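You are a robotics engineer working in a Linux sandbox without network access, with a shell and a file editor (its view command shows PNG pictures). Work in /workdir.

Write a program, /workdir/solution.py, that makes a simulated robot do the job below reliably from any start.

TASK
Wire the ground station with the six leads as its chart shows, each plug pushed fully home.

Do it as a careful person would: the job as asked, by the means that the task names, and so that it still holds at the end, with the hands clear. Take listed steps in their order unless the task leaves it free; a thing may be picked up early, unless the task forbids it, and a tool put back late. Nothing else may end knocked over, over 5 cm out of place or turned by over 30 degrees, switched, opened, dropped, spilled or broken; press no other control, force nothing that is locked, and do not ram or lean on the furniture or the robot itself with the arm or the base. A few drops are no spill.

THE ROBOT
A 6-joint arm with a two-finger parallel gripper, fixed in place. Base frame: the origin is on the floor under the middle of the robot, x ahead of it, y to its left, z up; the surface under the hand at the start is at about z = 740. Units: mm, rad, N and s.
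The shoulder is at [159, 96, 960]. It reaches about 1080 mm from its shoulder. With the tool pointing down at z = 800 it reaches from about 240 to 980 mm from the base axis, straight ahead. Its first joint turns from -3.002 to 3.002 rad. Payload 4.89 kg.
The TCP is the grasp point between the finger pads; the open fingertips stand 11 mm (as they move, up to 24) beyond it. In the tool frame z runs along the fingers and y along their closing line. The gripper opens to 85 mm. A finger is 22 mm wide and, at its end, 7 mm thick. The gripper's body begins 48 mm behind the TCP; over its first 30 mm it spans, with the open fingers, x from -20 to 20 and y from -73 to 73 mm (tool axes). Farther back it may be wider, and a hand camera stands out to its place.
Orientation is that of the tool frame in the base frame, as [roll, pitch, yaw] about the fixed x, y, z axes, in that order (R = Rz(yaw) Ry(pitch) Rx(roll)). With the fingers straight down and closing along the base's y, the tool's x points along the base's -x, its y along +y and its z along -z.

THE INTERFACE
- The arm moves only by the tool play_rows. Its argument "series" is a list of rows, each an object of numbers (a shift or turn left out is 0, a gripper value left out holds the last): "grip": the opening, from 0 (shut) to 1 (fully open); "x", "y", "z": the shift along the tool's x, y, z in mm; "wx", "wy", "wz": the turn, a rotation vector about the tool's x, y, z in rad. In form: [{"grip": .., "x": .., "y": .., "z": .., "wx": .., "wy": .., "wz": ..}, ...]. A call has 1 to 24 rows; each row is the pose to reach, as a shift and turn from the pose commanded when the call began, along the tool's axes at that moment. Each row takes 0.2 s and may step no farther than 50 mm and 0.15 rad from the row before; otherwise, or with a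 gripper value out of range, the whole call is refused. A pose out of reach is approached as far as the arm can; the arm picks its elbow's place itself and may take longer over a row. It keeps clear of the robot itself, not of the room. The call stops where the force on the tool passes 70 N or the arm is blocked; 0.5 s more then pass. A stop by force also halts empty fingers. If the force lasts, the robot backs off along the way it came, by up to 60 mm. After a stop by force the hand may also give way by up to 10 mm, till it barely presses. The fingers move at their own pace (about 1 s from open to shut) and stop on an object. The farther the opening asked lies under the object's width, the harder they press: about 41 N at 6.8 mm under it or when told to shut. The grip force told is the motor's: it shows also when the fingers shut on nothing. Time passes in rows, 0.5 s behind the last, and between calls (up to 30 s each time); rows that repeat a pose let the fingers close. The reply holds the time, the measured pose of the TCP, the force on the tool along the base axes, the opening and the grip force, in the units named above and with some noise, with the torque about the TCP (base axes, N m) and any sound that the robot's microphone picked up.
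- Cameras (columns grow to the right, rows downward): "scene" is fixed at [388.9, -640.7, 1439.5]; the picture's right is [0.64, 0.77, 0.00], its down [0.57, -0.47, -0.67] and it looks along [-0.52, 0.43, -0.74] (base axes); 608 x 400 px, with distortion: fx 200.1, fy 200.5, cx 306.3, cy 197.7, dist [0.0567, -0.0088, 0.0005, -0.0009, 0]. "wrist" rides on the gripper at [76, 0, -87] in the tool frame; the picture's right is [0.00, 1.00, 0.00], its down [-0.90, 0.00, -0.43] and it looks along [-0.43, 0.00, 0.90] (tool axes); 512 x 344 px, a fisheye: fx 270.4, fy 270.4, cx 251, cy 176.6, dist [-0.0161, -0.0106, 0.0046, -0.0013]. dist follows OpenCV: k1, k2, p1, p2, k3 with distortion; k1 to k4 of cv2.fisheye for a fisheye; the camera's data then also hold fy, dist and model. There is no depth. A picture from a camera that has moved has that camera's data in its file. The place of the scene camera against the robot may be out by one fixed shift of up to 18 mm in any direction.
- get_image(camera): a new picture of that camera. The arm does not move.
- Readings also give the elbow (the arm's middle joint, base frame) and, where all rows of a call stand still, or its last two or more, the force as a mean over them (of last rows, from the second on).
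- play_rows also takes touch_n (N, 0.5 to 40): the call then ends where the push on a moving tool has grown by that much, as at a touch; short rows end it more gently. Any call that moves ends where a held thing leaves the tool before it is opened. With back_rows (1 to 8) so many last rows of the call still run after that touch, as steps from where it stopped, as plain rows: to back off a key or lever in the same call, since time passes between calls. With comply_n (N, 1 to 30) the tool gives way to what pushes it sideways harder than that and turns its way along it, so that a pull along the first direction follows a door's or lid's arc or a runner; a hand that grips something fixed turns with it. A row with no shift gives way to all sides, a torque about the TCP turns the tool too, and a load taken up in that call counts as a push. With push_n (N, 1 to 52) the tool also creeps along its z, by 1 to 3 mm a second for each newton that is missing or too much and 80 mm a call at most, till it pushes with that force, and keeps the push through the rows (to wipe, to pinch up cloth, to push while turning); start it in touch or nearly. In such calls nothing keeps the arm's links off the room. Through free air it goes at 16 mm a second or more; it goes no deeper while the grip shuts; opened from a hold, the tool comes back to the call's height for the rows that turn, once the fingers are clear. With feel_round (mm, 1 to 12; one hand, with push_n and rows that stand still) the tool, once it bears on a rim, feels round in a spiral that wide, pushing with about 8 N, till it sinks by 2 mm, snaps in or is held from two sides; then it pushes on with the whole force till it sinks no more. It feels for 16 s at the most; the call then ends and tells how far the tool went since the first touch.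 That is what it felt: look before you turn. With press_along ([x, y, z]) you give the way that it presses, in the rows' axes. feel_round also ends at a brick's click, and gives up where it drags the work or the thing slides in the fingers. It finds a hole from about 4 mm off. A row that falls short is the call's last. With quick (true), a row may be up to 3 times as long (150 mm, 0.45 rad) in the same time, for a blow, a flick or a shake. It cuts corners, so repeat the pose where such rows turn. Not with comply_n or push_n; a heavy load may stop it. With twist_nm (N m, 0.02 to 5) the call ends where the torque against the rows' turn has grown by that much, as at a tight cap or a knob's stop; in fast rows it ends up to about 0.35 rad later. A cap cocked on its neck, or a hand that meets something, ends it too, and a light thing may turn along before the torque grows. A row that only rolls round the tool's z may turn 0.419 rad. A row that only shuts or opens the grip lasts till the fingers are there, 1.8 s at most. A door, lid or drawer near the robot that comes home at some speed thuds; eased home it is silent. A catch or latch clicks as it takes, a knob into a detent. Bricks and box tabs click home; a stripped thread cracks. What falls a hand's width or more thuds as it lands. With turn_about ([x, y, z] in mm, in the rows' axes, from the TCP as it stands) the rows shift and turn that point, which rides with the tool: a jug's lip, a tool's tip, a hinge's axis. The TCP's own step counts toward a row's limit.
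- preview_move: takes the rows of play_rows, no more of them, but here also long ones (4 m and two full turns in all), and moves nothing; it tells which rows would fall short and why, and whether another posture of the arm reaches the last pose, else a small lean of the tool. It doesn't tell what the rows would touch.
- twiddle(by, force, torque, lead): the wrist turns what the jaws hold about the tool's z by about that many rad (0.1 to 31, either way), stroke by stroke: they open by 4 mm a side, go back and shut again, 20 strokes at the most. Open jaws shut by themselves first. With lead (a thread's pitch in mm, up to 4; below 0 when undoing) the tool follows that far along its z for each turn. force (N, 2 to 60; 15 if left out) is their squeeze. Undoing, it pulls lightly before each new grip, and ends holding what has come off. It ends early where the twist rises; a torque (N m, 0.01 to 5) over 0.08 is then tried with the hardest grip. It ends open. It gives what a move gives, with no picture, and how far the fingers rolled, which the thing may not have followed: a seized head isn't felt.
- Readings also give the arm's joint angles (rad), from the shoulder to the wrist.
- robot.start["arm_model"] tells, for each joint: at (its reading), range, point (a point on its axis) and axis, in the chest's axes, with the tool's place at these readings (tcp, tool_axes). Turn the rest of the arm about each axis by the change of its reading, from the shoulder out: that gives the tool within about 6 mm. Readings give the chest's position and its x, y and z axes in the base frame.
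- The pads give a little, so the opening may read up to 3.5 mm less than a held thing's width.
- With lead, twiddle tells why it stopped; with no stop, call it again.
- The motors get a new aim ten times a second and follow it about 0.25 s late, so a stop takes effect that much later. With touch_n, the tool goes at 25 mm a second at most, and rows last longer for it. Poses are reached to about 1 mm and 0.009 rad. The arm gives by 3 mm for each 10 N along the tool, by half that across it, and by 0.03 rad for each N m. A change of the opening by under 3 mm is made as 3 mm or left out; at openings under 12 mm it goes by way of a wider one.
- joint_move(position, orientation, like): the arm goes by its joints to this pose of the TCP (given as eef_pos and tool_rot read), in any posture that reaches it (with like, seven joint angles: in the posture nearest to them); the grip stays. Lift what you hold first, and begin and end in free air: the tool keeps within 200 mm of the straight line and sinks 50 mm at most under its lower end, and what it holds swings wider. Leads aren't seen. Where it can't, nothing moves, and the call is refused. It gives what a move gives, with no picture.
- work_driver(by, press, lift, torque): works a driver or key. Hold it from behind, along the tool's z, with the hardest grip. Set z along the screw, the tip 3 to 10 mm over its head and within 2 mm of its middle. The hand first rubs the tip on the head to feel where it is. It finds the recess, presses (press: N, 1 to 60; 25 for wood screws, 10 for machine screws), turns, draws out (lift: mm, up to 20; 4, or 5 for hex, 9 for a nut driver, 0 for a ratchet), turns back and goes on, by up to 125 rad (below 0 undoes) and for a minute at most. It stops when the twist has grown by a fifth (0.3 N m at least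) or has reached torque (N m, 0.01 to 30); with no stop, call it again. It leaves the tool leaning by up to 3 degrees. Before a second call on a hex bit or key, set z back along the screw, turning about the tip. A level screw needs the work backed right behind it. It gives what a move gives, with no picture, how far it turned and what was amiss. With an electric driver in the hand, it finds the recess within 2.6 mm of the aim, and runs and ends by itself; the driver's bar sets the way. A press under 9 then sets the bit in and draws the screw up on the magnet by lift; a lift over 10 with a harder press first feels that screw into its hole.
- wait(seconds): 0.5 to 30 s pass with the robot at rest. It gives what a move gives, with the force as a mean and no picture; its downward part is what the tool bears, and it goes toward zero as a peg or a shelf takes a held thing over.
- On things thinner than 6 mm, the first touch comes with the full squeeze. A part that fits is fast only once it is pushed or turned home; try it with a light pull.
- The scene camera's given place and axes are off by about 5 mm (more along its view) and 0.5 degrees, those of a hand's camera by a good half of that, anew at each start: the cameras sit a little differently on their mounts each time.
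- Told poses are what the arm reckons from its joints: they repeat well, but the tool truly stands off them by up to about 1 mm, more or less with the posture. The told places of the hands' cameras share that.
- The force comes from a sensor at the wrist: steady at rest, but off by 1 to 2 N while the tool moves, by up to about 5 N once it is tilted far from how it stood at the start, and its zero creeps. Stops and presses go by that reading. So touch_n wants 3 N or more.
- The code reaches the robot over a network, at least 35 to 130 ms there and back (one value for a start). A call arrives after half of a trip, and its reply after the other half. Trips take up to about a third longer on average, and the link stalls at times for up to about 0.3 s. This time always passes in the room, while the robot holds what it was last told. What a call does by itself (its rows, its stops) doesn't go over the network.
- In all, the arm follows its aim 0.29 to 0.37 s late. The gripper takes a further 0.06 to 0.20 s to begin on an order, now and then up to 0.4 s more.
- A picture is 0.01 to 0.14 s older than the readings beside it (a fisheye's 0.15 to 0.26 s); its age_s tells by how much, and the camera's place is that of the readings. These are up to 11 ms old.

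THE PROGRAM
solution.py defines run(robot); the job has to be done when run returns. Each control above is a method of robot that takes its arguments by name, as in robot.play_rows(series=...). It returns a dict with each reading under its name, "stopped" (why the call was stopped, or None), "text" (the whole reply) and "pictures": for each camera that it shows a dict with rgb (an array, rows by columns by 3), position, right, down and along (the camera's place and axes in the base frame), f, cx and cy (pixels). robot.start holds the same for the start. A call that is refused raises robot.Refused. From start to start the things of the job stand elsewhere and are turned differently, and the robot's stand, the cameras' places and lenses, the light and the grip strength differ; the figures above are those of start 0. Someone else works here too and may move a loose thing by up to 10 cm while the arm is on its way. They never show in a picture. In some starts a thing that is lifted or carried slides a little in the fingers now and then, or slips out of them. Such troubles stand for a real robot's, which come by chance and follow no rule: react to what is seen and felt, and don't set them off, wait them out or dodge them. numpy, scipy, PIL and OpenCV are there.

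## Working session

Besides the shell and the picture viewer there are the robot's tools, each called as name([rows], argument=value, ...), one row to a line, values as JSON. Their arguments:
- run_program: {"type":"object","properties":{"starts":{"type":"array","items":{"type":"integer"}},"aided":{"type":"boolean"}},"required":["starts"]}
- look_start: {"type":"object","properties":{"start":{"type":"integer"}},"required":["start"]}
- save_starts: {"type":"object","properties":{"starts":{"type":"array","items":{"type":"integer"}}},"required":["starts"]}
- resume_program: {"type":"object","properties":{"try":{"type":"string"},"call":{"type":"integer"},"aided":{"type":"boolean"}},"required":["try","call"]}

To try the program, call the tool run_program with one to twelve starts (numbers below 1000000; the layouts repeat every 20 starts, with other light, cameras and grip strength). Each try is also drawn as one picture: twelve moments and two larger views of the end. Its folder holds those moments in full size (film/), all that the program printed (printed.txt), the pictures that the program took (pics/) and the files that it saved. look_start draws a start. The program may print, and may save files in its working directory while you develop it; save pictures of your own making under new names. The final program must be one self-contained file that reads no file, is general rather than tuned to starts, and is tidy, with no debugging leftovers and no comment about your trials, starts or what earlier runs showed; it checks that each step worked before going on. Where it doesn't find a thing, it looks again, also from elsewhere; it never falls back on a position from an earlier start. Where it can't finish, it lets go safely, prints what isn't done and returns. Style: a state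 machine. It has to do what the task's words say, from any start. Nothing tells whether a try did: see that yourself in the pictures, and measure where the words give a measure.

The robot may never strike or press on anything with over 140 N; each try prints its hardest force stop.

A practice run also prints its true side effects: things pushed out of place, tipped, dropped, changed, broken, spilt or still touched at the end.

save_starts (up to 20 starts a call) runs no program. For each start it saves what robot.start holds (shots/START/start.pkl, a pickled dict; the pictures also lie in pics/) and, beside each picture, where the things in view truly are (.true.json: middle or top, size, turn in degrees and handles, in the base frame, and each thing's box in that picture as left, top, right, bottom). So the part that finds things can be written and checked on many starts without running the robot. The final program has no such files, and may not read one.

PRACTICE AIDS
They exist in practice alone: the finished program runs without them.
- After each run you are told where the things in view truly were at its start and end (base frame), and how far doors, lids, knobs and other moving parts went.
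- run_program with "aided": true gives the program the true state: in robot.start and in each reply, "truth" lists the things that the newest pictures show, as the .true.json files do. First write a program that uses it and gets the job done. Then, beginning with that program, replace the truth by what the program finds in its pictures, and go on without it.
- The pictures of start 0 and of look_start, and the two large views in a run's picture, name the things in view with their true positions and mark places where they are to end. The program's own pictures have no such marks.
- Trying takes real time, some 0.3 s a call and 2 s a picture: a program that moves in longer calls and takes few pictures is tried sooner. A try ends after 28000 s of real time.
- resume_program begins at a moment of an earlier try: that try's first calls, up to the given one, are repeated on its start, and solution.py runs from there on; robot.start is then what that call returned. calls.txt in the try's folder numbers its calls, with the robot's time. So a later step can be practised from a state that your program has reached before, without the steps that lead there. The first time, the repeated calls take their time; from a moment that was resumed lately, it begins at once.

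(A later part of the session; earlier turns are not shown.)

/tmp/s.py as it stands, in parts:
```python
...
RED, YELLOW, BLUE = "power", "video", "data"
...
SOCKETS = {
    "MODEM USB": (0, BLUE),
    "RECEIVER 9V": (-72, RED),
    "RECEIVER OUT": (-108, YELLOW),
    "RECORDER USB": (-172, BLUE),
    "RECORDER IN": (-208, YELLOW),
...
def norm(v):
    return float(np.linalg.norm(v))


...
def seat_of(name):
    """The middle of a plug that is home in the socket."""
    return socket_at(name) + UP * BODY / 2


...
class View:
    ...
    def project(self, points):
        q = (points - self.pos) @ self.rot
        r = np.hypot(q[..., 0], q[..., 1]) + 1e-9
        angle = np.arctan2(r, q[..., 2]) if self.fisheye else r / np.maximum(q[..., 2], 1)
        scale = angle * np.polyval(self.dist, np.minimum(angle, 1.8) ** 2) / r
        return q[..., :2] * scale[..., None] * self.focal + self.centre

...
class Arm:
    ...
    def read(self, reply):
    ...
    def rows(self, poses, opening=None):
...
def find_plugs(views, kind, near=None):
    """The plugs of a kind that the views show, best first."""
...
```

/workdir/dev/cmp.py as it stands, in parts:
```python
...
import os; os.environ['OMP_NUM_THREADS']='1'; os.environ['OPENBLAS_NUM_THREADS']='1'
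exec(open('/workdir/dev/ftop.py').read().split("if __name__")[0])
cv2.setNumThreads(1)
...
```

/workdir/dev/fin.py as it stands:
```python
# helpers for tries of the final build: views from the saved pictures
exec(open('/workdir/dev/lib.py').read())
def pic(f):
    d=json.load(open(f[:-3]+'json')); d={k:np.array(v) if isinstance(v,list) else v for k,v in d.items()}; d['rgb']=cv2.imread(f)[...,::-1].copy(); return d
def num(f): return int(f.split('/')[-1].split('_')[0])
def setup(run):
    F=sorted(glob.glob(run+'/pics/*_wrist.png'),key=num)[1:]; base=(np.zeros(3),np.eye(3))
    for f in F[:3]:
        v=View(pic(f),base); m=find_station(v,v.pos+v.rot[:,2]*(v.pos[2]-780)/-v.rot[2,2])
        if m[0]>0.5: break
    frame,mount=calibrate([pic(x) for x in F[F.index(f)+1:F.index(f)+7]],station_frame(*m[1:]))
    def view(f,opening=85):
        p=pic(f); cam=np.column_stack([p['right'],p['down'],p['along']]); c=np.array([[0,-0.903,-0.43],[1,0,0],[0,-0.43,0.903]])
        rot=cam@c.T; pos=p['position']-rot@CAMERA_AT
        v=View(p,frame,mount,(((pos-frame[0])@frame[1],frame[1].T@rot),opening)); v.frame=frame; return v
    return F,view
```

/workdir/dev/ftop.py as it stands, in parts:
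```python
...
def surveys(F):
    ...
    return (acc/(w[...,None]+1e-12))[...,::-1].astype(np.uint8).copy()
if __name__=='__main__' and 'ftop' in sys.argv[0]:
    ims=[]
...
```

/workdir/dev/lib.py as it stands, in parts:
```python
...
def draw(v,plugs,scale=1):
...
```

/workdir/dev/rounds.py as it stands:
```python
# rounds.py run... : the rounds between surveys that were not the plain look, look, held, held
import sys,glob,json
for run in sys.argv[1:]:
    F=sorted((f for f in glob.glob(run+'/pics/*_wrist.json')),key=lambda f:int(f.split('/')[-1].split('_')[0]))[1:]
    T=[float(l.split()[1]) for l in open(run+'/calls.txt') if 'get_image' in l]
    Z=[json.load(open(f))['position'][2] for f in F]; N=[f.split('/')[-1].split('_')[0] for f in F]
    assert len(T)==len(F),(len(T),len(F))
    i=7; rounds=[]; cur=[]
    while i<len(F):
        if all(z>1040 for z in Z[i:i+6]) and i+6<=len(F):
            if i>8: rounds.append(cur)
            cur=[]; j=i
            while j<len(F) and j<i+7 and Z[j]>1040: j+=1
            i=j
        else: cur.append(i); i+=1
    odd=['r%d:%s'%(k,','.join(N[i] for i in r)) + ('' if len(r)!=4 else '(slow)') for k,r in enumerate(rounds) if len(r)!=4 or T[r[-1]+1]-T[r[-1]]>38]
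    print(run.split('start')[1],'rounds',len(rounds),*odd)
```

run_program(starts=[300,301,302,303,304,305,306,307,308,309,317,319])

```text
start 300: the program ran to its end; ended at 1118 s after 730 calls; force stops 0; side effects: none; picture: runs/043_start300/film.png
truly, at the start (base frame, mm): power lead middle [472.0, -187.0, 743.0]; power plug middle [583.0, -222.0, 746.0], turned 62.0 degrees; power plug middle [562.0, -261.0, 746.0], turned 62.0 degrees; power lead middle [273.0, -443.0, 743.0]; power plug middle [382.0, -473.0, 746.0], turned 70.0 degrees; power plug middle [367.0, -515.0, 746.0], turned 70.0 degrees; power lead middle [175.0, -444.0, 743.0]; power plug middle [284.0, -483.0, 746.0], turned 59.0 degrees; power plug middle [262.0, -521.0, 746.0], turned 59.0 degrees; video lead middle [349.0, -299.0, 743.0]; video plug middle [433.0, -381.0, 746.0], turned 35.0 degrees; video plug middle [397.0, -407.0, 746.0], turned 35.0 degrees; video lead middle [102.0, -528.0, 743.0]; video plug middle [207.0, -581.0, 746.0], turned 53.0 degrees; video plug middle [181.0, -616.0, 746.0], turned 53.0 degrees; data lead middle [425.0, -258.0, 742.0]
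truly, at the end (base frame, mm): power lead middle [518.0, -457.0, 869.0]; power plug middle [607.0, -359.0, 797.0], turned 45.0 degrees; power plug middle [421.0, -546.0, 797.0], turned -135.0 degrees; power lead middle [468.0, -589.0, 813.0]; power plug middle [462.0, -503.0, 797.0], turned -45.0 degrees; power plug middle [396.0, -570.0, 797.0], turned -135.0 degrees; power lead middle [384.0, -675.0, 848.0]; power plug middle [373.0, -595.0, 797.0], turned -44.0 degrees; power plug middle [291.0, -675.0, 797.0], turned -135.0 degrees; video lead middle [591.0, -413.0, 838.0]; video plug middle [581.0, -385.0, 795.0], turned 45.0 degrees; video plug middle [511.0, -456.0, 795.0], turned -135.0 degrees; video lead middle [401.0, -584.0, 841.0]; video plug middle [321.0, -645.0, 795.0], turned -135.0 degrees; video plug middle [486.0, -479.0, 795.0], turned 44.0 degrees; data lead middle [609.0, -414.0, 819.0]
All six leads are plugged in.

start 301: the program ran to its end; ended at 1056 s after 708 calls; force stops 0; side effects: none; picture: runs/043_start301/film.png
truly, at the start (base frame, mm): power lead middle [559.0, -223.0, 743.0]; power plug middle [662.0, -277.0, 746.0], turned 51.0 degrees; power plug middle [634.0, -311.0, 746.0], turned 51.0 degrees; power lead middle [354.0, -399.0, 744.0]; power plug middle [421.0, -496.0, 746.0], turned 24.0 degrees; power plug middle [379.0, -510.0, 746.0], turned 26.0 degrees; power lead middle [226.0, -450.0, 743.0]; power plug middle [319.0, -520.0, 746.0], turned 42.0 degrees; power plug middle [287.0, -549.0, 746.0], turned 42.0 degrees; video lead middle [369.0, -353.0, 743.0]; video plug middle [485.0, -379.0, 746.0], turned 67.0 degrees; video plug middle [467.0, -419.0, 746.0], turned 67.0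 degrees; video lead middle [208.0, -522.0, 743.0]; video plug middle [287.0, -610.0, 746.0], turned 31.0 degrees; video plug middle [249.0, -633.0, 746.0], turned 31.0 degrees; data lead middle [458.0, -250.0, 742.0]
truly, at the end (base frame, mm): power lead middle [576.0, -518.0, 860.0]; power plug middle [641.0, -394.0, 797.0], turned 44.0 degrees; power plug middle [455.0, -581.0, 797.0], turned -135.0 degrees; power lead middle [512.0, -618.0, 814.0]; power plug middle [498.0, -539.0, 797.0], turned 45.0 degrees; power plug middle [431.0, -605.0, 797.0], turned -135.0 degrees; power lead middle [416.0, -692.0, 822.0]; power plug middle [407.0, -629.0, 797.0], turned -45.0 degrees; power plug middle [326.0, -710.0, 797.0], turned -135.0 degrees; video lead middle [629.0, -494.0, 815.0]; video plug middle [616.0, -420.0, 795.0], turned -45.0 degrees; video plug middle [546.0, -491.0, 794.0], turned -135.0 degrees; video lead middle [478.0, -637.0, 848.0]; video plug middle [356.0, -680.0, 795.0], turned -135.0 degrees; video plug middle [522.0, -515.0, 794.0], turned -134.0 degrees; data lead middle [647.0, -455.0, 832.0]
All six leads are plugged in.

start 302: the program ran to its end; ended at 1070 s after 745 calls; force stops 0; side effects: none; picture: runs/043_start302/film.png
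truly, at the start (base frame, mm): power lead middle [718.0, -121.0, 743.0]; power plug middle [801.0, -202.0, 746.0], turned 35.0 degrees; power plug middle [765.0, -227.0, 746.0], turned 35.0 degrees; power lead middle [493.0, -434.0, 743.0]; power plug middle [601.0, -477.0, 746.0], turned 58.0 degrees; power plug middle [577.0, -514.0, 746.0], turned 58.0 degrees; power lead middle [350.0, -452.0, 744.0]; power plug middle [465.0, -459.0, 746.0], turned 75.0 degrees; power plug middle [456.0, -494.0, 746.0], turned 79.0 degrees; video lead middle [527.0, -372.0, 743.0]; video plug middle [642.0, -398.0, 746.0], turned 67.0 degrees; video plug middle [625.0, -438.0, 746.0], turned 67.0 degrees; video lead middle [350.0, -502.0, 744.0]; video plug middle [414.0, -599.0, 746.0], turned 23.0 degrees; video plug middle [375.0, -619.0, 746.0], turned 23.0 degrees; data lead middle [632.0, -281.0, 742.0]
truly, at the end (base frame, mm): power lead middle [746.0, -470.0, 867.0]; power plug middle [818.0, -359.0, 797.0], turned -41.0 degrees; power plug middle [633.0, -546.0, 797.0], turned -135.0 degrees; power lead middle [690.0, -582.0, 813.0]; power plug middle [674.0, -504.0, 797.0], turned 45.0 degrees; power plug middle [608.0, -570.0, 797.0], turned -135.0 degrees; power lead middle [594.0, -674.0, 845.0]; power plug middle [584.0, -594.0, 797.0], turned -44.0 degrees; power plug middle [504.0, -675.0, 797.0], turned -135.0 degrees; video lead middle [801.0, -429.0, 826.0]; video plug middle [723.0, -456.0, 794.0], turned -135.0 degrees; video plug middle [793.0, -385.0, 794.0], turned -135.0 degrees; video lead middle [621.0, -585.0, 834.0]; video plug middle [533.0, -645.0, 795.0], turned -135.0 degrees; video plug middle [699.0, -480.0, 795.0], turned -134.0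 degrees; data lead middle [823.0, -417.0, 825.0]
All six leads are plugged in.

start 303: the program ran to its end; ended at 1064 s after 723 calls; force stops 0; side effects: none; picture: runs/043_start303/film.png
truly, at the start (base frame, mm): power lead middle [542.0, -127.0, 743.0]; power plug middle [636.0, -195.0, 746.0], turned 43.0 degrees; power plug middle [604.0, -225.0, 746.0], turned 43.0 degrees; power lead middle [388.0, -398.0, 743.0]; power plug middle [467.0, -482.0, 746.0], turned 32.0 degrees; power plug middle [430.0, -506.0, 746.0], turned 32.0 degrees; power lead middle [248.0, -406.0, 742.0]; power plug middle [347.0, -467.0, 746.0], turned 47.0 degrees; power plug middle [317.0, -499.0, 746.0], turned 47.0 degrees; video lead middle [458.0, -321.0, 743.0]; video plug middle [549.0, -402.0, 746.0], turned 26.0 degrees; video plug middle [509.0, -421.0, 746.0], turned 26.0 degrees; video lead middle [229.0, -552.0, 743.0]; data lead middle [442.0, -238.0, 742.0]; data plug middle [549.0, -282.0, 744.0], turned 57.0 degrees; data plug middle [525.0, -319.0, 744.0], turned 57.0 degrees
truly, at the end (base frame, mm): power lead middle [578.0, -447.0, 821.0]; power plug middle [677.0, -359.0, 797.0], turned -46.0 degrees; power plug middle [491.0, -546.0, 797.0], turned -135.0 degrees; power lead middle [549.0, -583.0, 819.0]; power plug middle [533.0, -503.0, 797.0], turned 45.0 degrees; power plug middle [467.0, -570.0, 797.0], turned -136.0 degrees; power lead middle [453.0, -658.0, 827.0]; power plug middle [443.0, -594.0, 797.0], turned -45.0 degrees; power plug middle [362.0, -674.0, 797.0], turned -135.0 degrees; video lead middle [672.0, -408.0, 824.0]; video plug middle [581.0, -455.0, 795.0], turned -135.0 degrees; video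 plug middle [652.0, -385.0, 795.0], turned -134.0 degrees; video lead middle [513.0, -602.0, 847.0]; video plug middle [557.0, -479.0, 795.0], turned -135.0 degrees; data lead middle [682.0, -415.0, 824.0]; data plug middle [728.0, -308.0, 797.0], turned -135.0 degrees
All six leads are plugged in.

start 304: the program ran to its end; ended at 1136 s after 745 calls; force stops 0; side effects: none; picture: runs/043_start304/film.png
truly, at the start (base frame, mm): power lead middle [477.0, -188.0, 743.0]; power plug middle [582.0, -237.0, 746.0], turned 54.0 degrees; power plug middle [556.0, -273.0, 746.0], turned 54.0 degrees; power lead middle [265.0, -341.0, 743.0]; power plug middle [360.0, -407.0, 746.0], turned 45.0 degrees; power plug middle [329.0, -438.0, 746.0], turned 45.0 degrees; power lead middle [257.0, -412.0, 743.0]; power plug middle [332.0, -504.0, 746.0], turned 14.0 degrees; power plug middle [289.0, -515.0, 746.0], turned 14.0 degrees; video lead middle [315.0, -394.0, 744.0]; video plug middle [415.0, -455.0, 746.0], turned 46.0 degrees; video plug middle [384.0, -486.0, 746.0], turned 46.0 degrees; video lead middle [131.0, -464.0, 743.0]; video plug middle [190.0, -567.0, 746.0], turned 19.0 degrees; video plug middle [148.0, -581.0, 746.0], turned 19.0 degrees; data lead middle [377.0, -327.0, 742.0]
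truly, at the end (base frame, mm): power lead middle [523.0, -465.0, 869.0]; power plug middle [606.0, -359.0, 797.0], turned 45.0 degrees; power plug middle [420.0, -546.0, 797.0], turned -135.0 degrees; power lead middle [482.0, -580.0, 818.0]; power plug middle [462.0, -503.0, 797.0], turned 45.0 degrees; power plug middle [396.0, -570.0, 797.0], turned -136.0 degrees; power lead middle [373.0, -679.0, 858.0]; power plug middle [372.0, -594.0, 797.0], turned -45.0 degrees; power plug middle [291.0, -675.0, 797.0], turned -135.0 degrees; video lead middle [588.0, -427.0, 826.0]; video plug middle [511.0, -455.0, 795.0], turned -135.0 degrees; video plug middle [581.0, -384.0, 795.0], turned -135.0 degrees; video lead middle [398.0, -576.0, 818.0]; video plug middle [486.0, -479.0, 795.0], turned 134.0 degrees; data lead middle [601.0, -408.0, 807.0]; data plug middle [658.0, -308.0, 797.0], turned -135.0 degrees
All six leads are plugged in.

start 305: the program ran to its end; ended at 1144 s after 765 calls; force stops 0; side effects: none; picture: runs/043_start305/film.png
truly, at the start (base frame, mm): power lead middle [692.0, -103.0, 738.0]; power plug middle [733.0, -211.0, 746.0], turned 10.0 degrees; power plug middle [689.0, -219.0, 746.0], turned 10.0 degrees; power lead middle [461.0, -381.0, 743.0]; power plug middle [554.0, -451.0, 746.0], turned 42.0 degrees; power plug middle [521.0, -480.0, 746.0], turned 42.0 degrees; power lead middle [383.0, -395.0, 743.0]; power plug middle [459.0, -483.0, 746.0], turned 30.0 degrees; power plug middle [420.0, -504.0, 746.0], turned 30.0 degrees; video lead middle [517.0, -260.0, 744.0]; video plug middle [598.0, -350.0, 746.0], turned 33.0 degrees; video plug middle [557.0, -369.0, 746.0], turned 31.0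 degrees; video lead middle [227.0, -514.0, 743.0]; video plug middle [329.0, -574.0, 746.0], turned 49.0 degrees; video plug middle [300.0, -607.0, 746.0], turned 49.0 degrees; data lead middle [558.0, -265.0, 744.0]
truly, at the end (base frame, mm): power lead middle [652.0, -448.0, 867.0]; power plug middle [747.0, -359.0, 797.0], turned 45.0 degrees; power plug middle [561.0, -546.0, 797.0], turned -134.0 degrees; power lead middle [620.0, -582.0, 820.0]; power plug middle [603.0, -503.0, 797.0], turned 44.0 degrees; power plug middle [537.0, -570.0, 797.0], turned -135.0 degrees; power lead middle [525.0, -659.0, 841.0]; power plug middle [513.0, -594.0, 797.0], turned -43.0 degrees; power plug middle [432.0, -674.0, 797.0], turned -135.0 degrees; video lead middle [575.0, -591.0, 867.0]; video plug middle [628.0, -479.0, 795.0], turned -45.0 degrees; video plug middle [462.0, -645.0, 795.0], turned -128.0 degrees; video lead middle [742.0, -455.0, 822.0]; video plug middle [652.0, -455.0, 795.0], turned -135.0 degrees; video plug middle [722.0, -384.0, 795.0], turned 135.0 degrees; data lead middle [772.0, -424.0, 843.0]
All six leads are plugged in.

start 306: the program ran to its end; ended at 2802 s after 1823 calls; force stops 0; side effects: none; picture: runs/043_start306/film.png
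truly, at the start (base frame, mm): power lead middle [630.0, -160.0, 743.0]; power plug middle [730.0, -218.0, 746.0], turned 49.0 degrees; power plug middle [702.0, -251.0, 746.0], turned 49.0 degrees; power lead middle [412.0, -429.0, 743.0]; power plug middle [527.0, -446.0, 746.0], turned 71.0 degrees; power plug middle [513.0, -488.0, 746.0], turned 70.0 degrees; power lead middle [388.0, -448.0, 745.0]; power plug middle [474.0, -525.0, 746.0], turned 40.0 degrees; power plug middle [439.0, -552.0, 746.0], turned 38.0 degrees; video lead middle [505.0, -278.0, 744.0]; video plug middle [597.0, -353.0, 746.0], turned 41.0 degrees; video plug middle [562.0, -380.0, 746.0], turned 39.0 degrees; video lead middle [274.0, -476.0, 743.0]; video plug middle [364.0, -553.0, 746.0], turned 39.0 degrees; video plug middle [330.0, -580.0, 746.0], turned 39.0 degrees; data lead middle [519.0, -216.0, 743.0]
truly, at the end (base frame, mm): power lead middle [615.0, -585.0, 825.0]; power plug middle [603.0, -503.0, 797.0], turned -44.0 degrees; power plug middle [537.0, -570.0, 797.0], turned -134.0 degrees; power lead middle [659.0, -477.0, 850.0]; power plug middle [561.0, -546.0, 797.0], turned 45.0 degrees; power plug middle [748.0, -359.0, 797.0], turned -45.0 degrees; power lead middle [532.0, -647.0, 828.0]; power plug middle [513.0, -594.0, 797.0], turned 45.0 degrees; power plug middle [433.0, -675.0, 797.0], turned -136.0 degrees; video lead middle [742.0, -463.0, 856.0]; video plug middle [652.0, -456.0, 794.0], turned -134.0 degrees; video plug middle [722.0, -385.0, 795.0], turned -135.0 degrees; video lead middle [547.0, -587.0, 830.0]; video plug middle [628.0, -479.0, 795.0], turned -135.0 degrees; data lead middle [771.0, -400.0, 859.0]; data plug middle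 [799.0, -308.0, 797.0], turned -135.0 degrees
All six leads are plugged in.

start 307: the program ran to its end; ended at 997 s after 705 calls; force stops 0; side effects: none; picture: runs/043_start307/film.png
truly, at the start (base frame, mm): power lead middle [546.0, -300.0, 743.0]; power plug middle [656.0, -340.0, 746.0], turned 59.0 degrees; power plug middle [633.0, -377.0, 746.0], turned 59.0 degrees; power lead middle [389.0, -468.0, 743.0]; power plug middle [451.0, -566.0, 746.0], turned 21.0 degrees; power plug middle [409.0, -581.0, 746.0], turned 22.0 degrees; power lead middle [241.0, -518.0, 743.0]; power plug middle [329.0, -594.0, 746.0], turned 38.0 degrees; power plug middle [294.0, -621.0, 746.0], turned 38.0 degrees; video lead middle [386.0, -398.0, 744.0]; video plug middle [481.0, -454.0, 746.0], turned 39.0 degrees; video plug middle [458.0, -502.0, 746.0], turned 45.0 degrees; video lead middle [118.0, -586.0, 742.0]; video plug middle [215.0, -654.0, 746.0], turned 44.0 degrees; video plug middle [183.0, -685.0, 746.0], turned 44.0 degrees; data lead middle [461.0, -370.0, 742.0]
truly, at the end (base frame, mm): power lead middle [564.0, -577.0, 867.0]; power plug middle [642.0, -465.0, 797.0], turned 46.0 degrees; power plug middle [455.0, -652.0, 797.0], turned -135.0 degrees; power lead middle [513.0, -690.0, 817.0]; power plug middle [498.0, -610.0, 797.0], turned 45.0 degrees; power plug middle [431.0, -676.0, 797.0], turned -136.0 degrees; power lead middle [420.0, -765.0, 844.0]; power plug middle [407.0, -700.0, 797.0], turned -46.0 degrees; power plug middle [327.0, -781.0, 797.0], turned -135.0 degrees; video lead middle [629.0, -566.0, 816.0]; video plug middle [616.0, -491.0, 795.0], turned -44.0 degrees; video plug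 middle [546.0, -562.0, 795.0], turned -135.0 degrees; video lead middle [433.0, -683.0, 817.0]; video plug middle [356.0, -751.0, 794.0], turned -135.0 degrees; video plug middle [521.0, -586.0, 795.0], turned 136.0 degrees; data lead middle [647.0, -526.0, 832.0]
All six leads are plugged in.

start 308: the program ran to its end; ended at 1130 s after 747 calls; force stops 0; side effects: none; picture: runs/043_start308/film.png
truly, at the start (base frame, mm): power lead middle [513.0, -232.0, 743.0]; power plug middle [602.0, -307.0, 746.0], turned 39.0 degrees; power plug middle [567.0, -334.0, 746.0], turned 39.0 degrees; power lead middle [275.0, -435.0, 743.0]; power plug middle [367.0, -506.0, 746.0], turned 41.0 degrees; power plug middle [333.0, -535.0, 746.0], turned 41.0 degrees; power lead middle [197.0, -533.0, 743.0]; power plug middle [305.0, -576.0, 746.0], turned 57.0 degrees; power plug middle [281.0, -613.0, 746.0], turned 57.0 degrees; video lead middle [379.0, -399.0, 743.0]; video plug middle [481.0, -459.0, 746.0], turned 49.0 degrees; video plug middle [452.0, -492.0, 746.0], turned 49.0 degrees; video lead middle [140.0, -565.0, 744.0]; video plug middle [204.0, -665.0, 746.0], turned 21.0 degrees; video plug middle [163.0, -681.0, 746.0], turned 21.0 degrees; data lead middle [370.0, -319.0, 742.0]
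truly, at the end (base frame, mm): power lead middle [504.0, -518.0, 819.0]; power plug middle [607.0, -430.0, 797.0], turned -45.0 degrees; power plug middle [420.0, -617.0, 797.0], turned -134.0 degrees; power lead middle [480.0, -653.0, 818.0]; power plug middle [462.0, -574.0, 797.0], turned 45.0 degrees; power plug middle [396.0, -641.0, 797.0], turned -135.0 degrees; power lead middle [385.0, -730.0, 843.0]; power plug middle [372.0, -665.0, 797.0], turned -45.0 degrees; power plug middle [291.0, -745.0, 797.0], turned -135.0 degrees; video lead middle [591.0, -481.0, 829.0]; video plug middle [581.0, -456.0, 795.0], turned 45.0 degrees; video plug middle [511.0, -526.0, 795.0], turned -135.0 degrees; video lead middle [442.0, -673.0, 847.0]; video plug middle [486.0, -550.0, 795.0], turned -135.0 degrees; data lead middle [611.0, -483.0, 812.0]; data plug middle [658.0, -379.0, 797.0], turned -136.0 degrees
All six leads are plugged in.

start 309: the program ran to its end; ended at 1086 s after 708 calls; force stops 0; side effects: none; picture: runs/043_start309/film.png
truly, at the start (base frame, mm): power lead middle [604.0, -92.0, 743.0]; power plug middle [716.0, -122.0, 746.0], turned 64.0 degrees; power plug middle [697.0, -162.0, 746.0], turned 64.0 degrees; power lead middle [379.0, -269.0, 743.0]; power plug middle [485.0, -317.0, 746.0], turned 55.0 degrees; power plug middle [460.0, -352.0, 746.0], turned 55.0 degrees; power lead middle [292.0, -322.0, 743.0]; power plug middle [385.0, -392.0, 746.0], turned 42.0 degrees; power plug middle [353.0, -421.0, 746.0], turned 42.0 degrees; video lead middle [440.0, -195.0, 743.0]; video plug middle [553.0, -231.0, 746.0], turned 62.0 degrees; video plug middle [532.0, -270.0, 746.0], turned 62.0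 degrees; video lead middle [302.0, -411.0, 743.0]; video plug middle [384.0, -500.0, 746.0], turned 23.0 degrees; video plug middle [343.0, -516.0, 746.0], turned 23.0 degrees; data lead middle [505.0, -140.0, 742.0]
truly, at the end (base frame, mm): power lead middle [629.0, -359.0, 867.0]; power plug middle [712.0, -253.0, 797.0], turned 45.0 degrees; power plug middle [526.0, -440.0, 797.0], turned -135.0 degrees; power lead middle [584.0, -477.0, 816.0]; power plug middle [568.0, -397.0, 797.0], turned 45.0 degrees; power plug middle [502.0, -464.0, 797.0], turned -135.0 degrees; power lead middle [485.0, -534.0, 805.0]; power plug middle [477.0, -487.0, 797.0], turned 45.0 degrees; power plug middle [397.0, -568.0, 797.0], turned -136.0 degrees; video lead middle [711.0, -336.0, 826.0]; video plug middle [687.0, -279.0, 795.0], turned 45.0 degrees; video plug middle [617.0, -349.0, 795.0], turned -135.0 degrees; video lead middle [544.0, -491.0, 850.0]; video plug middle [592.0, -374.0, 794.0], turned -45.0 degrees; video plug middle [427.0, -539.0, 794.0], turned -135.0 degrees; data lead middle [722.0, -303.0, 824.0]
All six leads are plugged in.

start 317: the program ran to its end; ended at 1123 s after 767 calls; force stops 0; side effects: none; picture: runs/043_start317/film.png
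truly, at the start (base frame, mm): power lead middle [539.0, -219.0, 742.0]; power plug middle [622.0, -299.0, 746.0], turned 35.0 degrees; power plug middle [586.0, -324.0, 746.0], turned 35.0 degrees; power lead middle [369.0, -482.0, 743.0]; power plug middle [466.0, -546.0, 746.0], turned 45.0 degrees; power plug middle [435.0, -578.0, 746.0], turned 45.0 degrees; power lead middle [262.0, -574.0, 743.0]; power plug middle [372.0, -613.0, 746.0], turned 60.0 degrees; power plug middle [349.0, -651.0, 746.0], turned 60.0 degrees; video lead middle [496.0, -371.0, 743.0]; video plug middle [546.0, -482.0, 746.0], turned 14.0 degrees; video plug middle [500.0, -485.0, 746.0], turned 16.0 degrees; video lead middle [270.0, -638.0, 743.0]; video plug middle [339.0, -734.0, 746.0], turned 25.0 degrees; video plug middle [299.0, -753.0, 746.0], turned 25.0 degrees; data lead middle [534.0, -350.0, 743.0]
truly, at the end (base frame, mm): power lead middle [648.0, -580.0, 858.0]; power plug middle [713.0, -465.0, 797.0], turned 45.0 degrees; power plug middle [526.0, -652.0, 797.0], turned -135.0 degrees; power lead middle [575.0, -694.0, 814.0]; power plug middle [568.0, -610.0, 797.0], turned -44.0 degrees; power plug middle [502.0, -676.0, 797.0], turned -135.0 degrees; power lead middle [492.0, -764.0, 843.0]; power plug middle [478.0, -700.0, 797.0], turned -19.0 degrees; power plug middle [397.0, -781.0, 797.0], turned -135.0 degrees; video lead middle [690.0, -526.0, 837.0]; video plug middle [687.0, -490.0, 795.0], turned -45.0 degrees; video plug middle [617.0, -562.0, 795.0], turned 45.0 degrees; video lead middle [504.0, -684.0, 817.0]; video plug middle [427.0, -751.0, 794.0], turned -135.0 degrees; video plug middle [592.0, -585.0, 795.0], turned 135.0 degrees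; data lead middle [718.0, -520.0, 820.0]
All six leads are plugged in.

start 319: the program ran to its end; ended at 1022 s after 704 calls; force stops 0; side effects: none; picture: runs/043_start319/film.png
truly, at the start (base frame, mm): power lead middle [644.0, -102.0, 742.0]; power plug middle [684.0, -210.0, 746.0], turned 9.0 degrees; power plug middle [641.0, -217.0, 746.0], turned 9.0 degrees; power lead middle [393.0, -372.0, 743.0]; power plug middle [502.0, -410.0, 746.0], turned 60.0 degrees; power plug middle [480.0, -448.0, 746.0], turned 60.0 degrees; power lead middle [358.0, -444.0, 743.0]; power plug middle [449.0, -515.0, 746.0], turned 41.0 degrees; video lead middle [564.0, -278.0, 746.0]; video plug middle [600.0, -389.0, 746.0], turned 7.0 degrees; video plug middle [556.0, -395.0, 746.0], turned 7.0 degrees; video lead middle [332.0, -527.0, 743.0]; data lead middle [476.0, -260.0, 742.0]; data plug middle [591.0, -264.0, 744.0], turned 77.0 degrees; data plug middle [581.0, -307.0, 744.0], turned 77.0 degrees
truly, at the end (base frame, mm): power lead middle [648.0, -446.0, 822.0]; power plug middle [748.0, -359.0, 797.0], turned -46.0 degrees; power plug middle [561.0, -546.0, 797.0], turned -134.0 degrees; power lead middle [611.0, -588.0, 815.0]; power plug middle [604.0, -503.0, 797.0], turned -44.0 degrees; power plug middle [537.0, -570.0, 797.0], turned -135.0 degrees; power lead middle [523.0, -684.0, 851.0]; power plug middle [433.0, -675.0, 797.0], turned -135.0 degrees; power plug middle [513.0, -594.0, 797.0], turned -135.0 degrees; video lead middle [731.0, -404.0, 831.0]; video plug middle [652.0, -455.0, 795.0], turned -45.0 degrees; video plug middle [722.0, -384.0, 795.0], turned -136.0 degrees; video lead middle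 [579.0, -604.0, 846.0]; video plug middle [628.0, -479.0, 795.0], turned 135.0 degrees; data lead middle [764.0, -396.0, 820.0]; data plug middle [678.0, -430.0, 797.0], turned 45.0 degrees
All six leads are plugged in.
```

```bash
cd /workdir && python3 dev/rounds.py runs/043_* && python3 dev/endcheck.py runs/043_*
```

```text
300 rounds 12 r0:062,065,073,083(slow) r3:263,266,272,277(slow)
301 rounds 12
302 rounds 13 r1:125,128
303 rounds 12 r0:061,064,072,080(slow)
304 rounds 13 r11:708,711
305 rounds 12 r1:126,130,137,142(slow)
306 rounds 24 r0:061,064,072,080(slow) r8:560,564 r9:603,606,612,620(slow) r10:762,765,771,778,814,830,857,886,909 r11:947,950,956,964,980,1007,1023,1060 r12:1094,1097,1103,1109(slow) r13:1236,1239,1246,1253,1269,1285,1302,1319 r14:1357,1361,1367,1374,1399,1426 r15:1460,1463,1469,1475,1502,1525 r16: r17: r18: r19:1644
307 rounds 12
308 rounds 12 r6:417,420,427,434(slow) r11:744,747,753,757(slow)
309 rounds 12
317 rounds 13 r6:431,434,441,447(slow) r10:672,675
319 rounds 12
```

View /workdir/view/a.png

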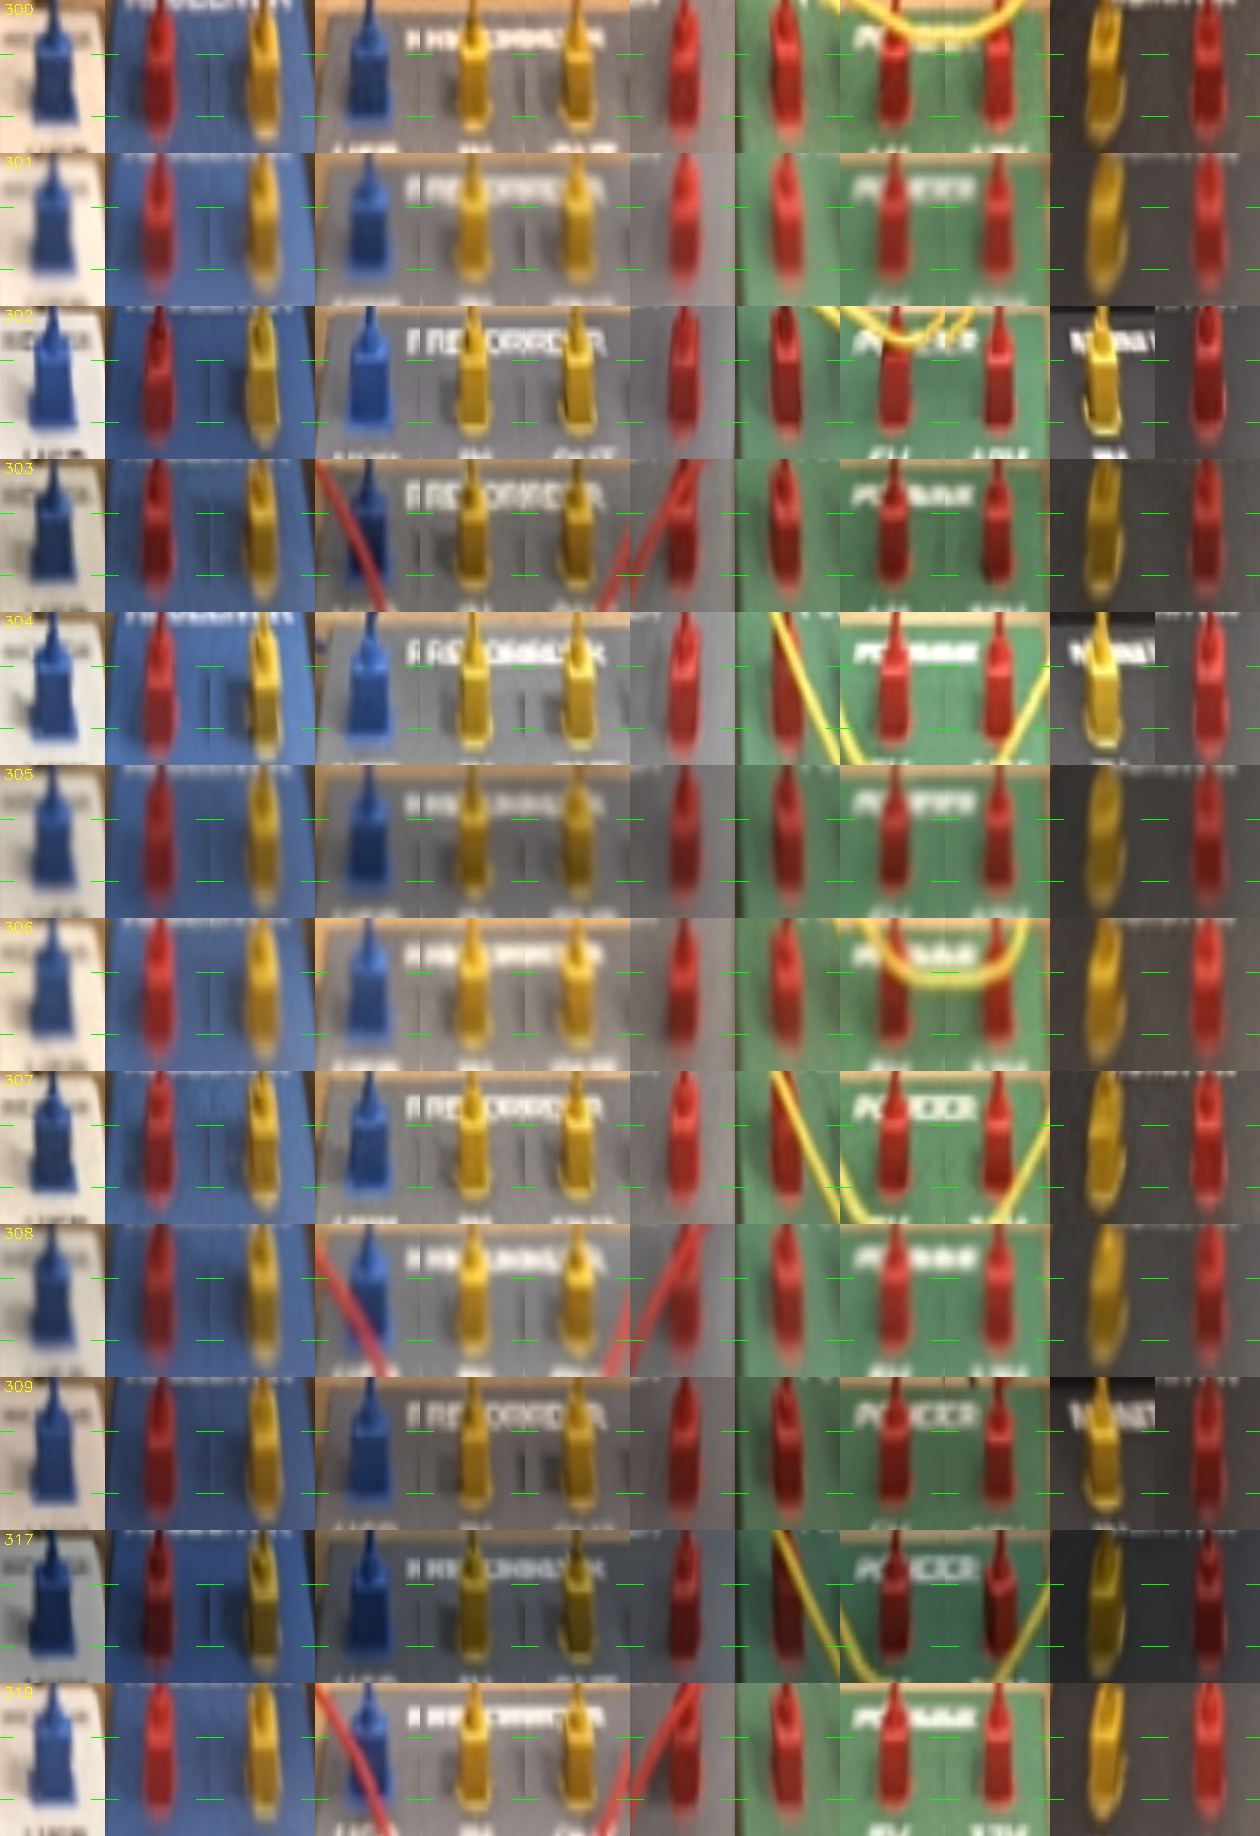

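```bash
cd /workdir && python3 dev/ftop.py runs/043_start306 8 9 10 11 12 15 16 19 20 && cp view/a.png view/b.png && python3 - <<'EOF'
import cv2,glob,numpy as np
ims=[]
for n in (612,620,771,778,814,830,857,886,909,964,1109,1253,1374,1475,1644,1653):
    f=glob.glob(f'runs/043_start306/pics/{n:03d}_wrist.png')
    if not f: ims.append(np.zeros((230,300,3),np.uint8)); continue
    im=cv2.imread(f[0])[60:290,106:406].copy(); cv2.putText(im,str(n),(3,14),0,0.5,(0,255,255),1); ims.append(im)
cv2.imwrite('view/a.png',np.vstack([np.hstack(ims[i:i+4]) for i in range(0,16,4)]))
EOF
sed -n 618,660p runs/043_start306/calls.txt | cut -c1-220
```

```text
618 954.4 s play_rows
619 955.6 s play_rows
620 956.7 s play_rows
621 957.9 s play_rows
622 959.0 s play_rows
623 960.4 s play_rows
624 961.8 s play_rows
625 963.1 s play_rows
626 964.2 s play_rows
627 965.4 s play_rows
628 966.5 s play_rows
629 967.7 s play_rows
630 969.1 s play_rows
631 970.4 s play_rows
632 971.6 s play_rows
633 972.7 s play_rows
634 973.9 s play_rows
635 975.1 s play_rows
636 976.4 s play_rows
637 977.8 s play_rows
638 978.9 s play_rows
639 980.1 s play_rows
640 981.3 s play_rows
641 982.4 s play_rows
642 983.5 s play_rows
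643 984.9 s play_rows
644 986.2 s play_rows
645 987.4 s play_rows
646 988.5 s play_rows
647 989.7 s play_rows
648 990.8 s play_rows
649 992.0 s play_rows
650 993.3 s play_rows
651 994.7 s play_rows
652 995.8 s play_rows
653 997.0 s play_rows
654 998.1 s play_rows
655 999.3 s play_rows
656 1000.4 s play_rows
657 1001.8 s play_rows
658 1003.1 s play_rows
659 1004.3 s play_rows
660 1005.5 s play_rows
```

View /workdir/view/b.png

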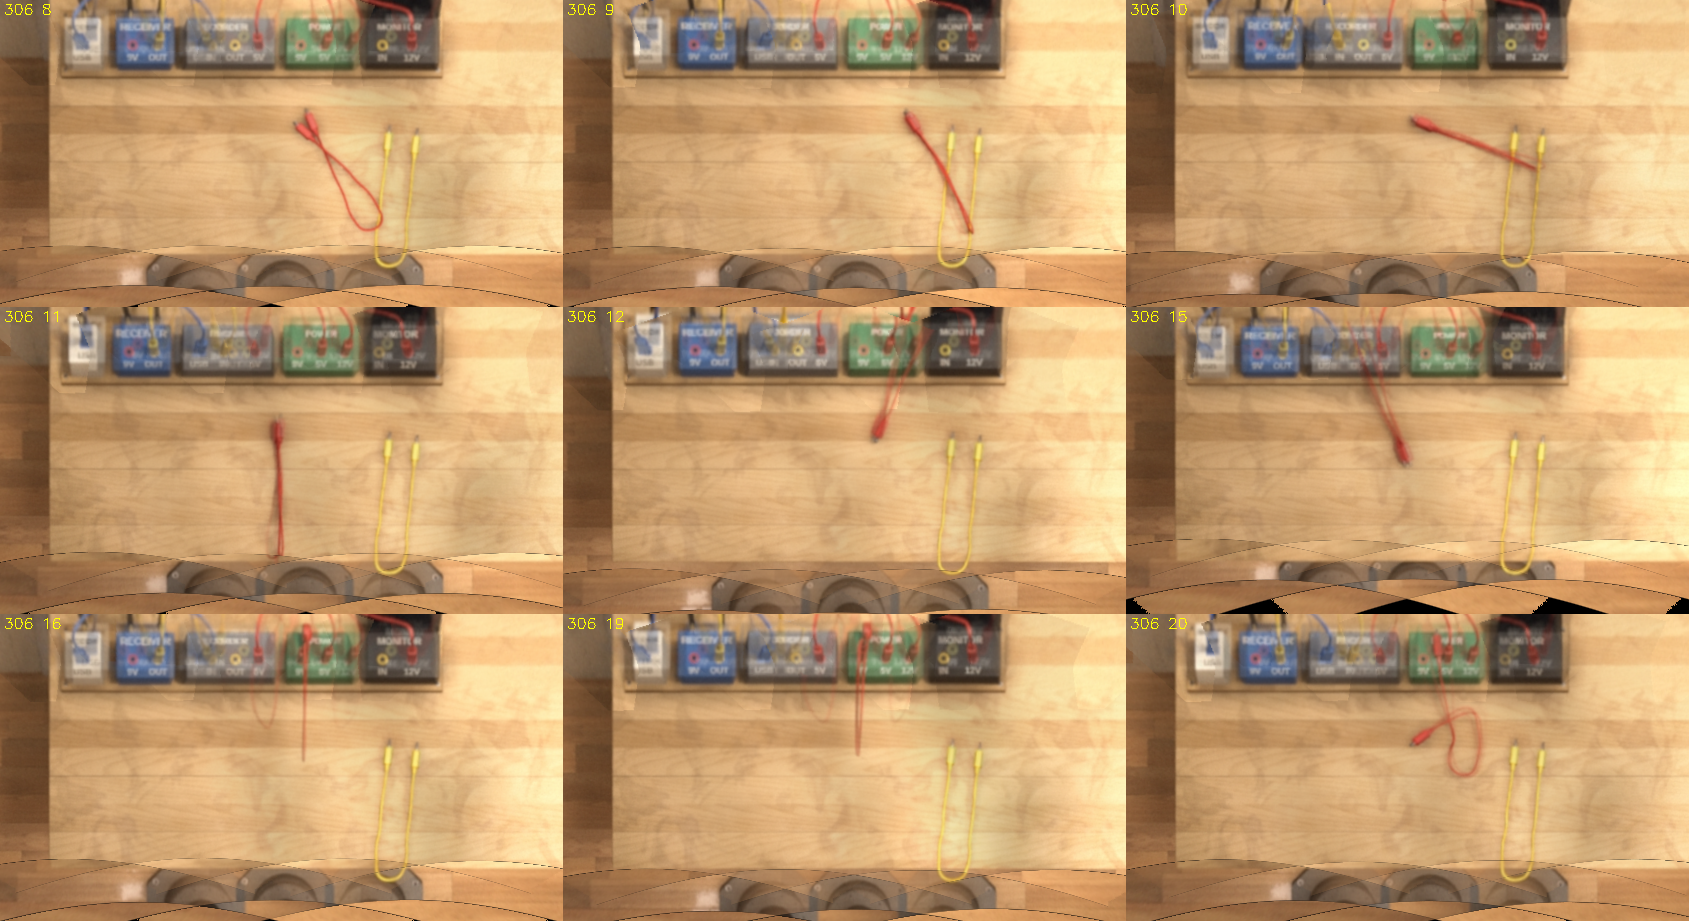

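View /workdir/view/a.png

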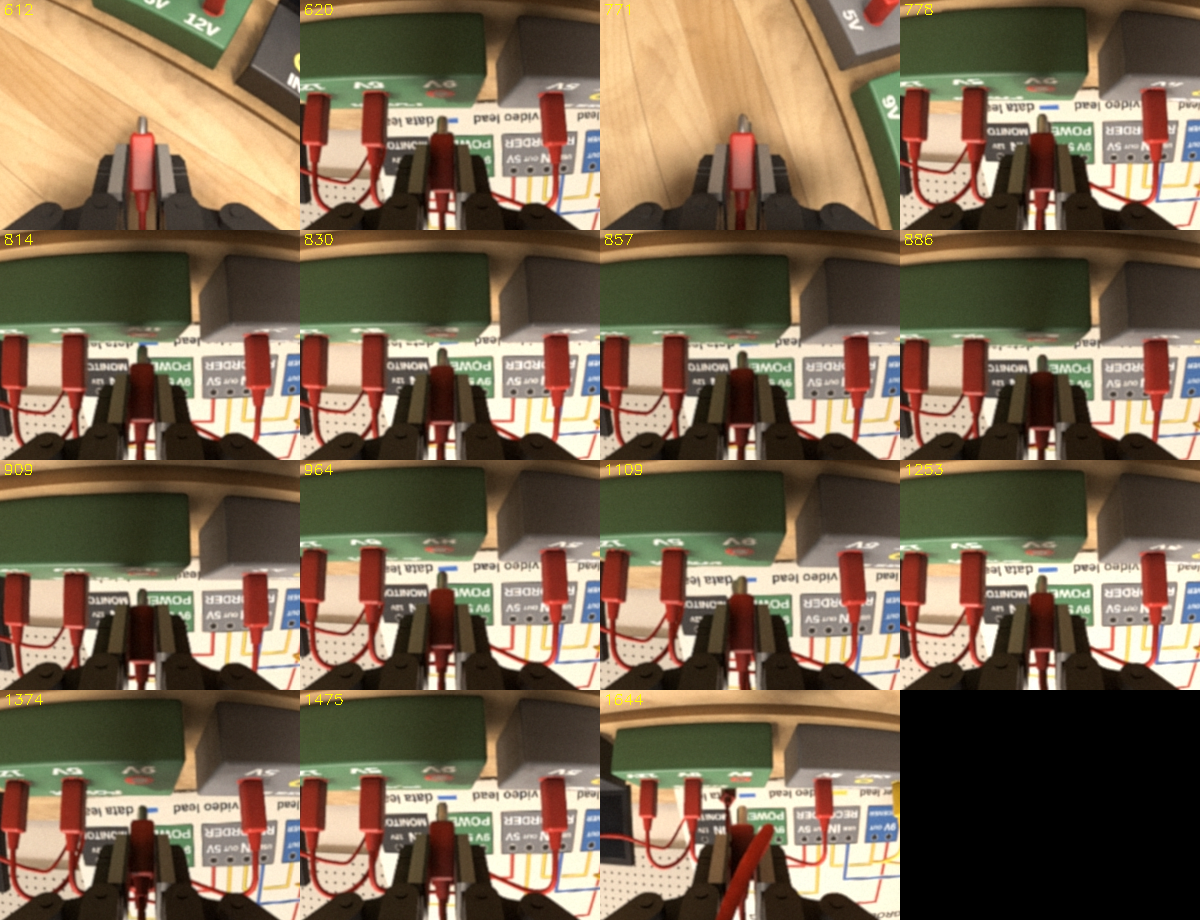

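```bash
cd /workdir && cat > dev/st.py <<'EOF'
exec(open('/workdir/dev/ftop.py').read().split("if __name__")[0])
F,view=setup('runs/043_start306'); S=surveys(F); rows=[]; keep={}
for k in (7,8,9,10,11,12,13,14,15):
    V=[view(f) for f in S[k]]
    P=[p for p in find_plugs(V,RED) if all(norm(p.pos-seat_of(n))>16 for n in SOCKETS)]
    i=F.index(S[k][-1]); near=[view(f,28) for f in F[i+1:i+3]]
    print(k,P); p=P[0]; keep[k]=([v.__dict__ for v in V],[v.__dict__ for v in near])
    if k==7: continue
    t=[]
    for v in near+sorted(V,key=lambda v:norm(v.pos-p.pos))[:4]:
        c=(v.project(p.pos)*4).astype(int); im=draw(v,P,4); im=cv2.copyMakeBorder(im,200,200,200,200,0)
        t.append(im[c[1]+100:c[1]+300,c[0]+100:c[0]+300])
    im=np.hstack(t).copy(); cv2.putText(im,str(k),(3,14),0,0.5,(255,0,0),1); rows.append(im)
cv2.imwrite('view/a.png',np.vstack(rows))
for k in keep:
    for l in keep[k]:
        for d in l: d['colours']=None; d.pop('open',None)
pickle.dump(keep,open('dev/f306.pkl','wb'))
EOF
python3 dev/st.py
```

```text
7 [p(-106.4 -357.7 6.0 h24 t-0 r0 m0.82), p(-120.7 -347.2 6.0 h48 t-0 r0 m0.80), p(27.4 -498.7 87.6 h-103 t-4 r47 m0.62)]
8 [p(-106.4 -357.6 6.0 h23 t-0 r0 m0.81), p(-120.6 -347.1 6.0 h48 t-0 r0 m0.80)]
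9 [p(-110.1 -419.4 14.5 h33 t-5 r5 m0.78), p(26.9 -499.5 88.3 h-103 t-5 r-43 m0.66), p(-182.9 -467.7 8.4 h-149 t4 r11 m0.51)]
10 [p(-111.5 -337.0 15.4 h67 t-4 r9 m0.79), p(24.9 -503.9 87.9 h-103 t2 r-56 m0.66), p(-138.6 -412.2 12.8 h67 t8 r-13 m0.53)]
11 [p(-111.7 -304.0 14.9 h-1 t-16 r-3 m0.74), p(26.0 -502.4 88.1 h-98 t2 r-44 m0.62), p(-211.4 -306.4 10.1 h179 t-3 r25 m0.51)]
12 [p(-108.0 -366.6 18.1 h156 t24 r2 m0.78)]
13 [p(-112.2 -333.9 14.3 h3 t-10 r0 m0.76), p(-212.4 -345.4 10.3 h-176 t2 r64 m0.47)]
14 [p(-109.3 -367.7 14.4 h-4 t-21 r10 m0.71), p(23.7 -505.7 87.6 h-104 t6 r-61 m0.67), p(-231.0 -372.2 12.7 h180 t-3 r1 m0.48), p(-185.7 -372.1 8.7 h1 t7 r-1 m0.47)]
15 [p(-143.1 -302.4 14.4 h-158 t7 r8 m0.69), p(-38.5 -257.0 43.8 h21 t-21 r3 m0.66)]
```

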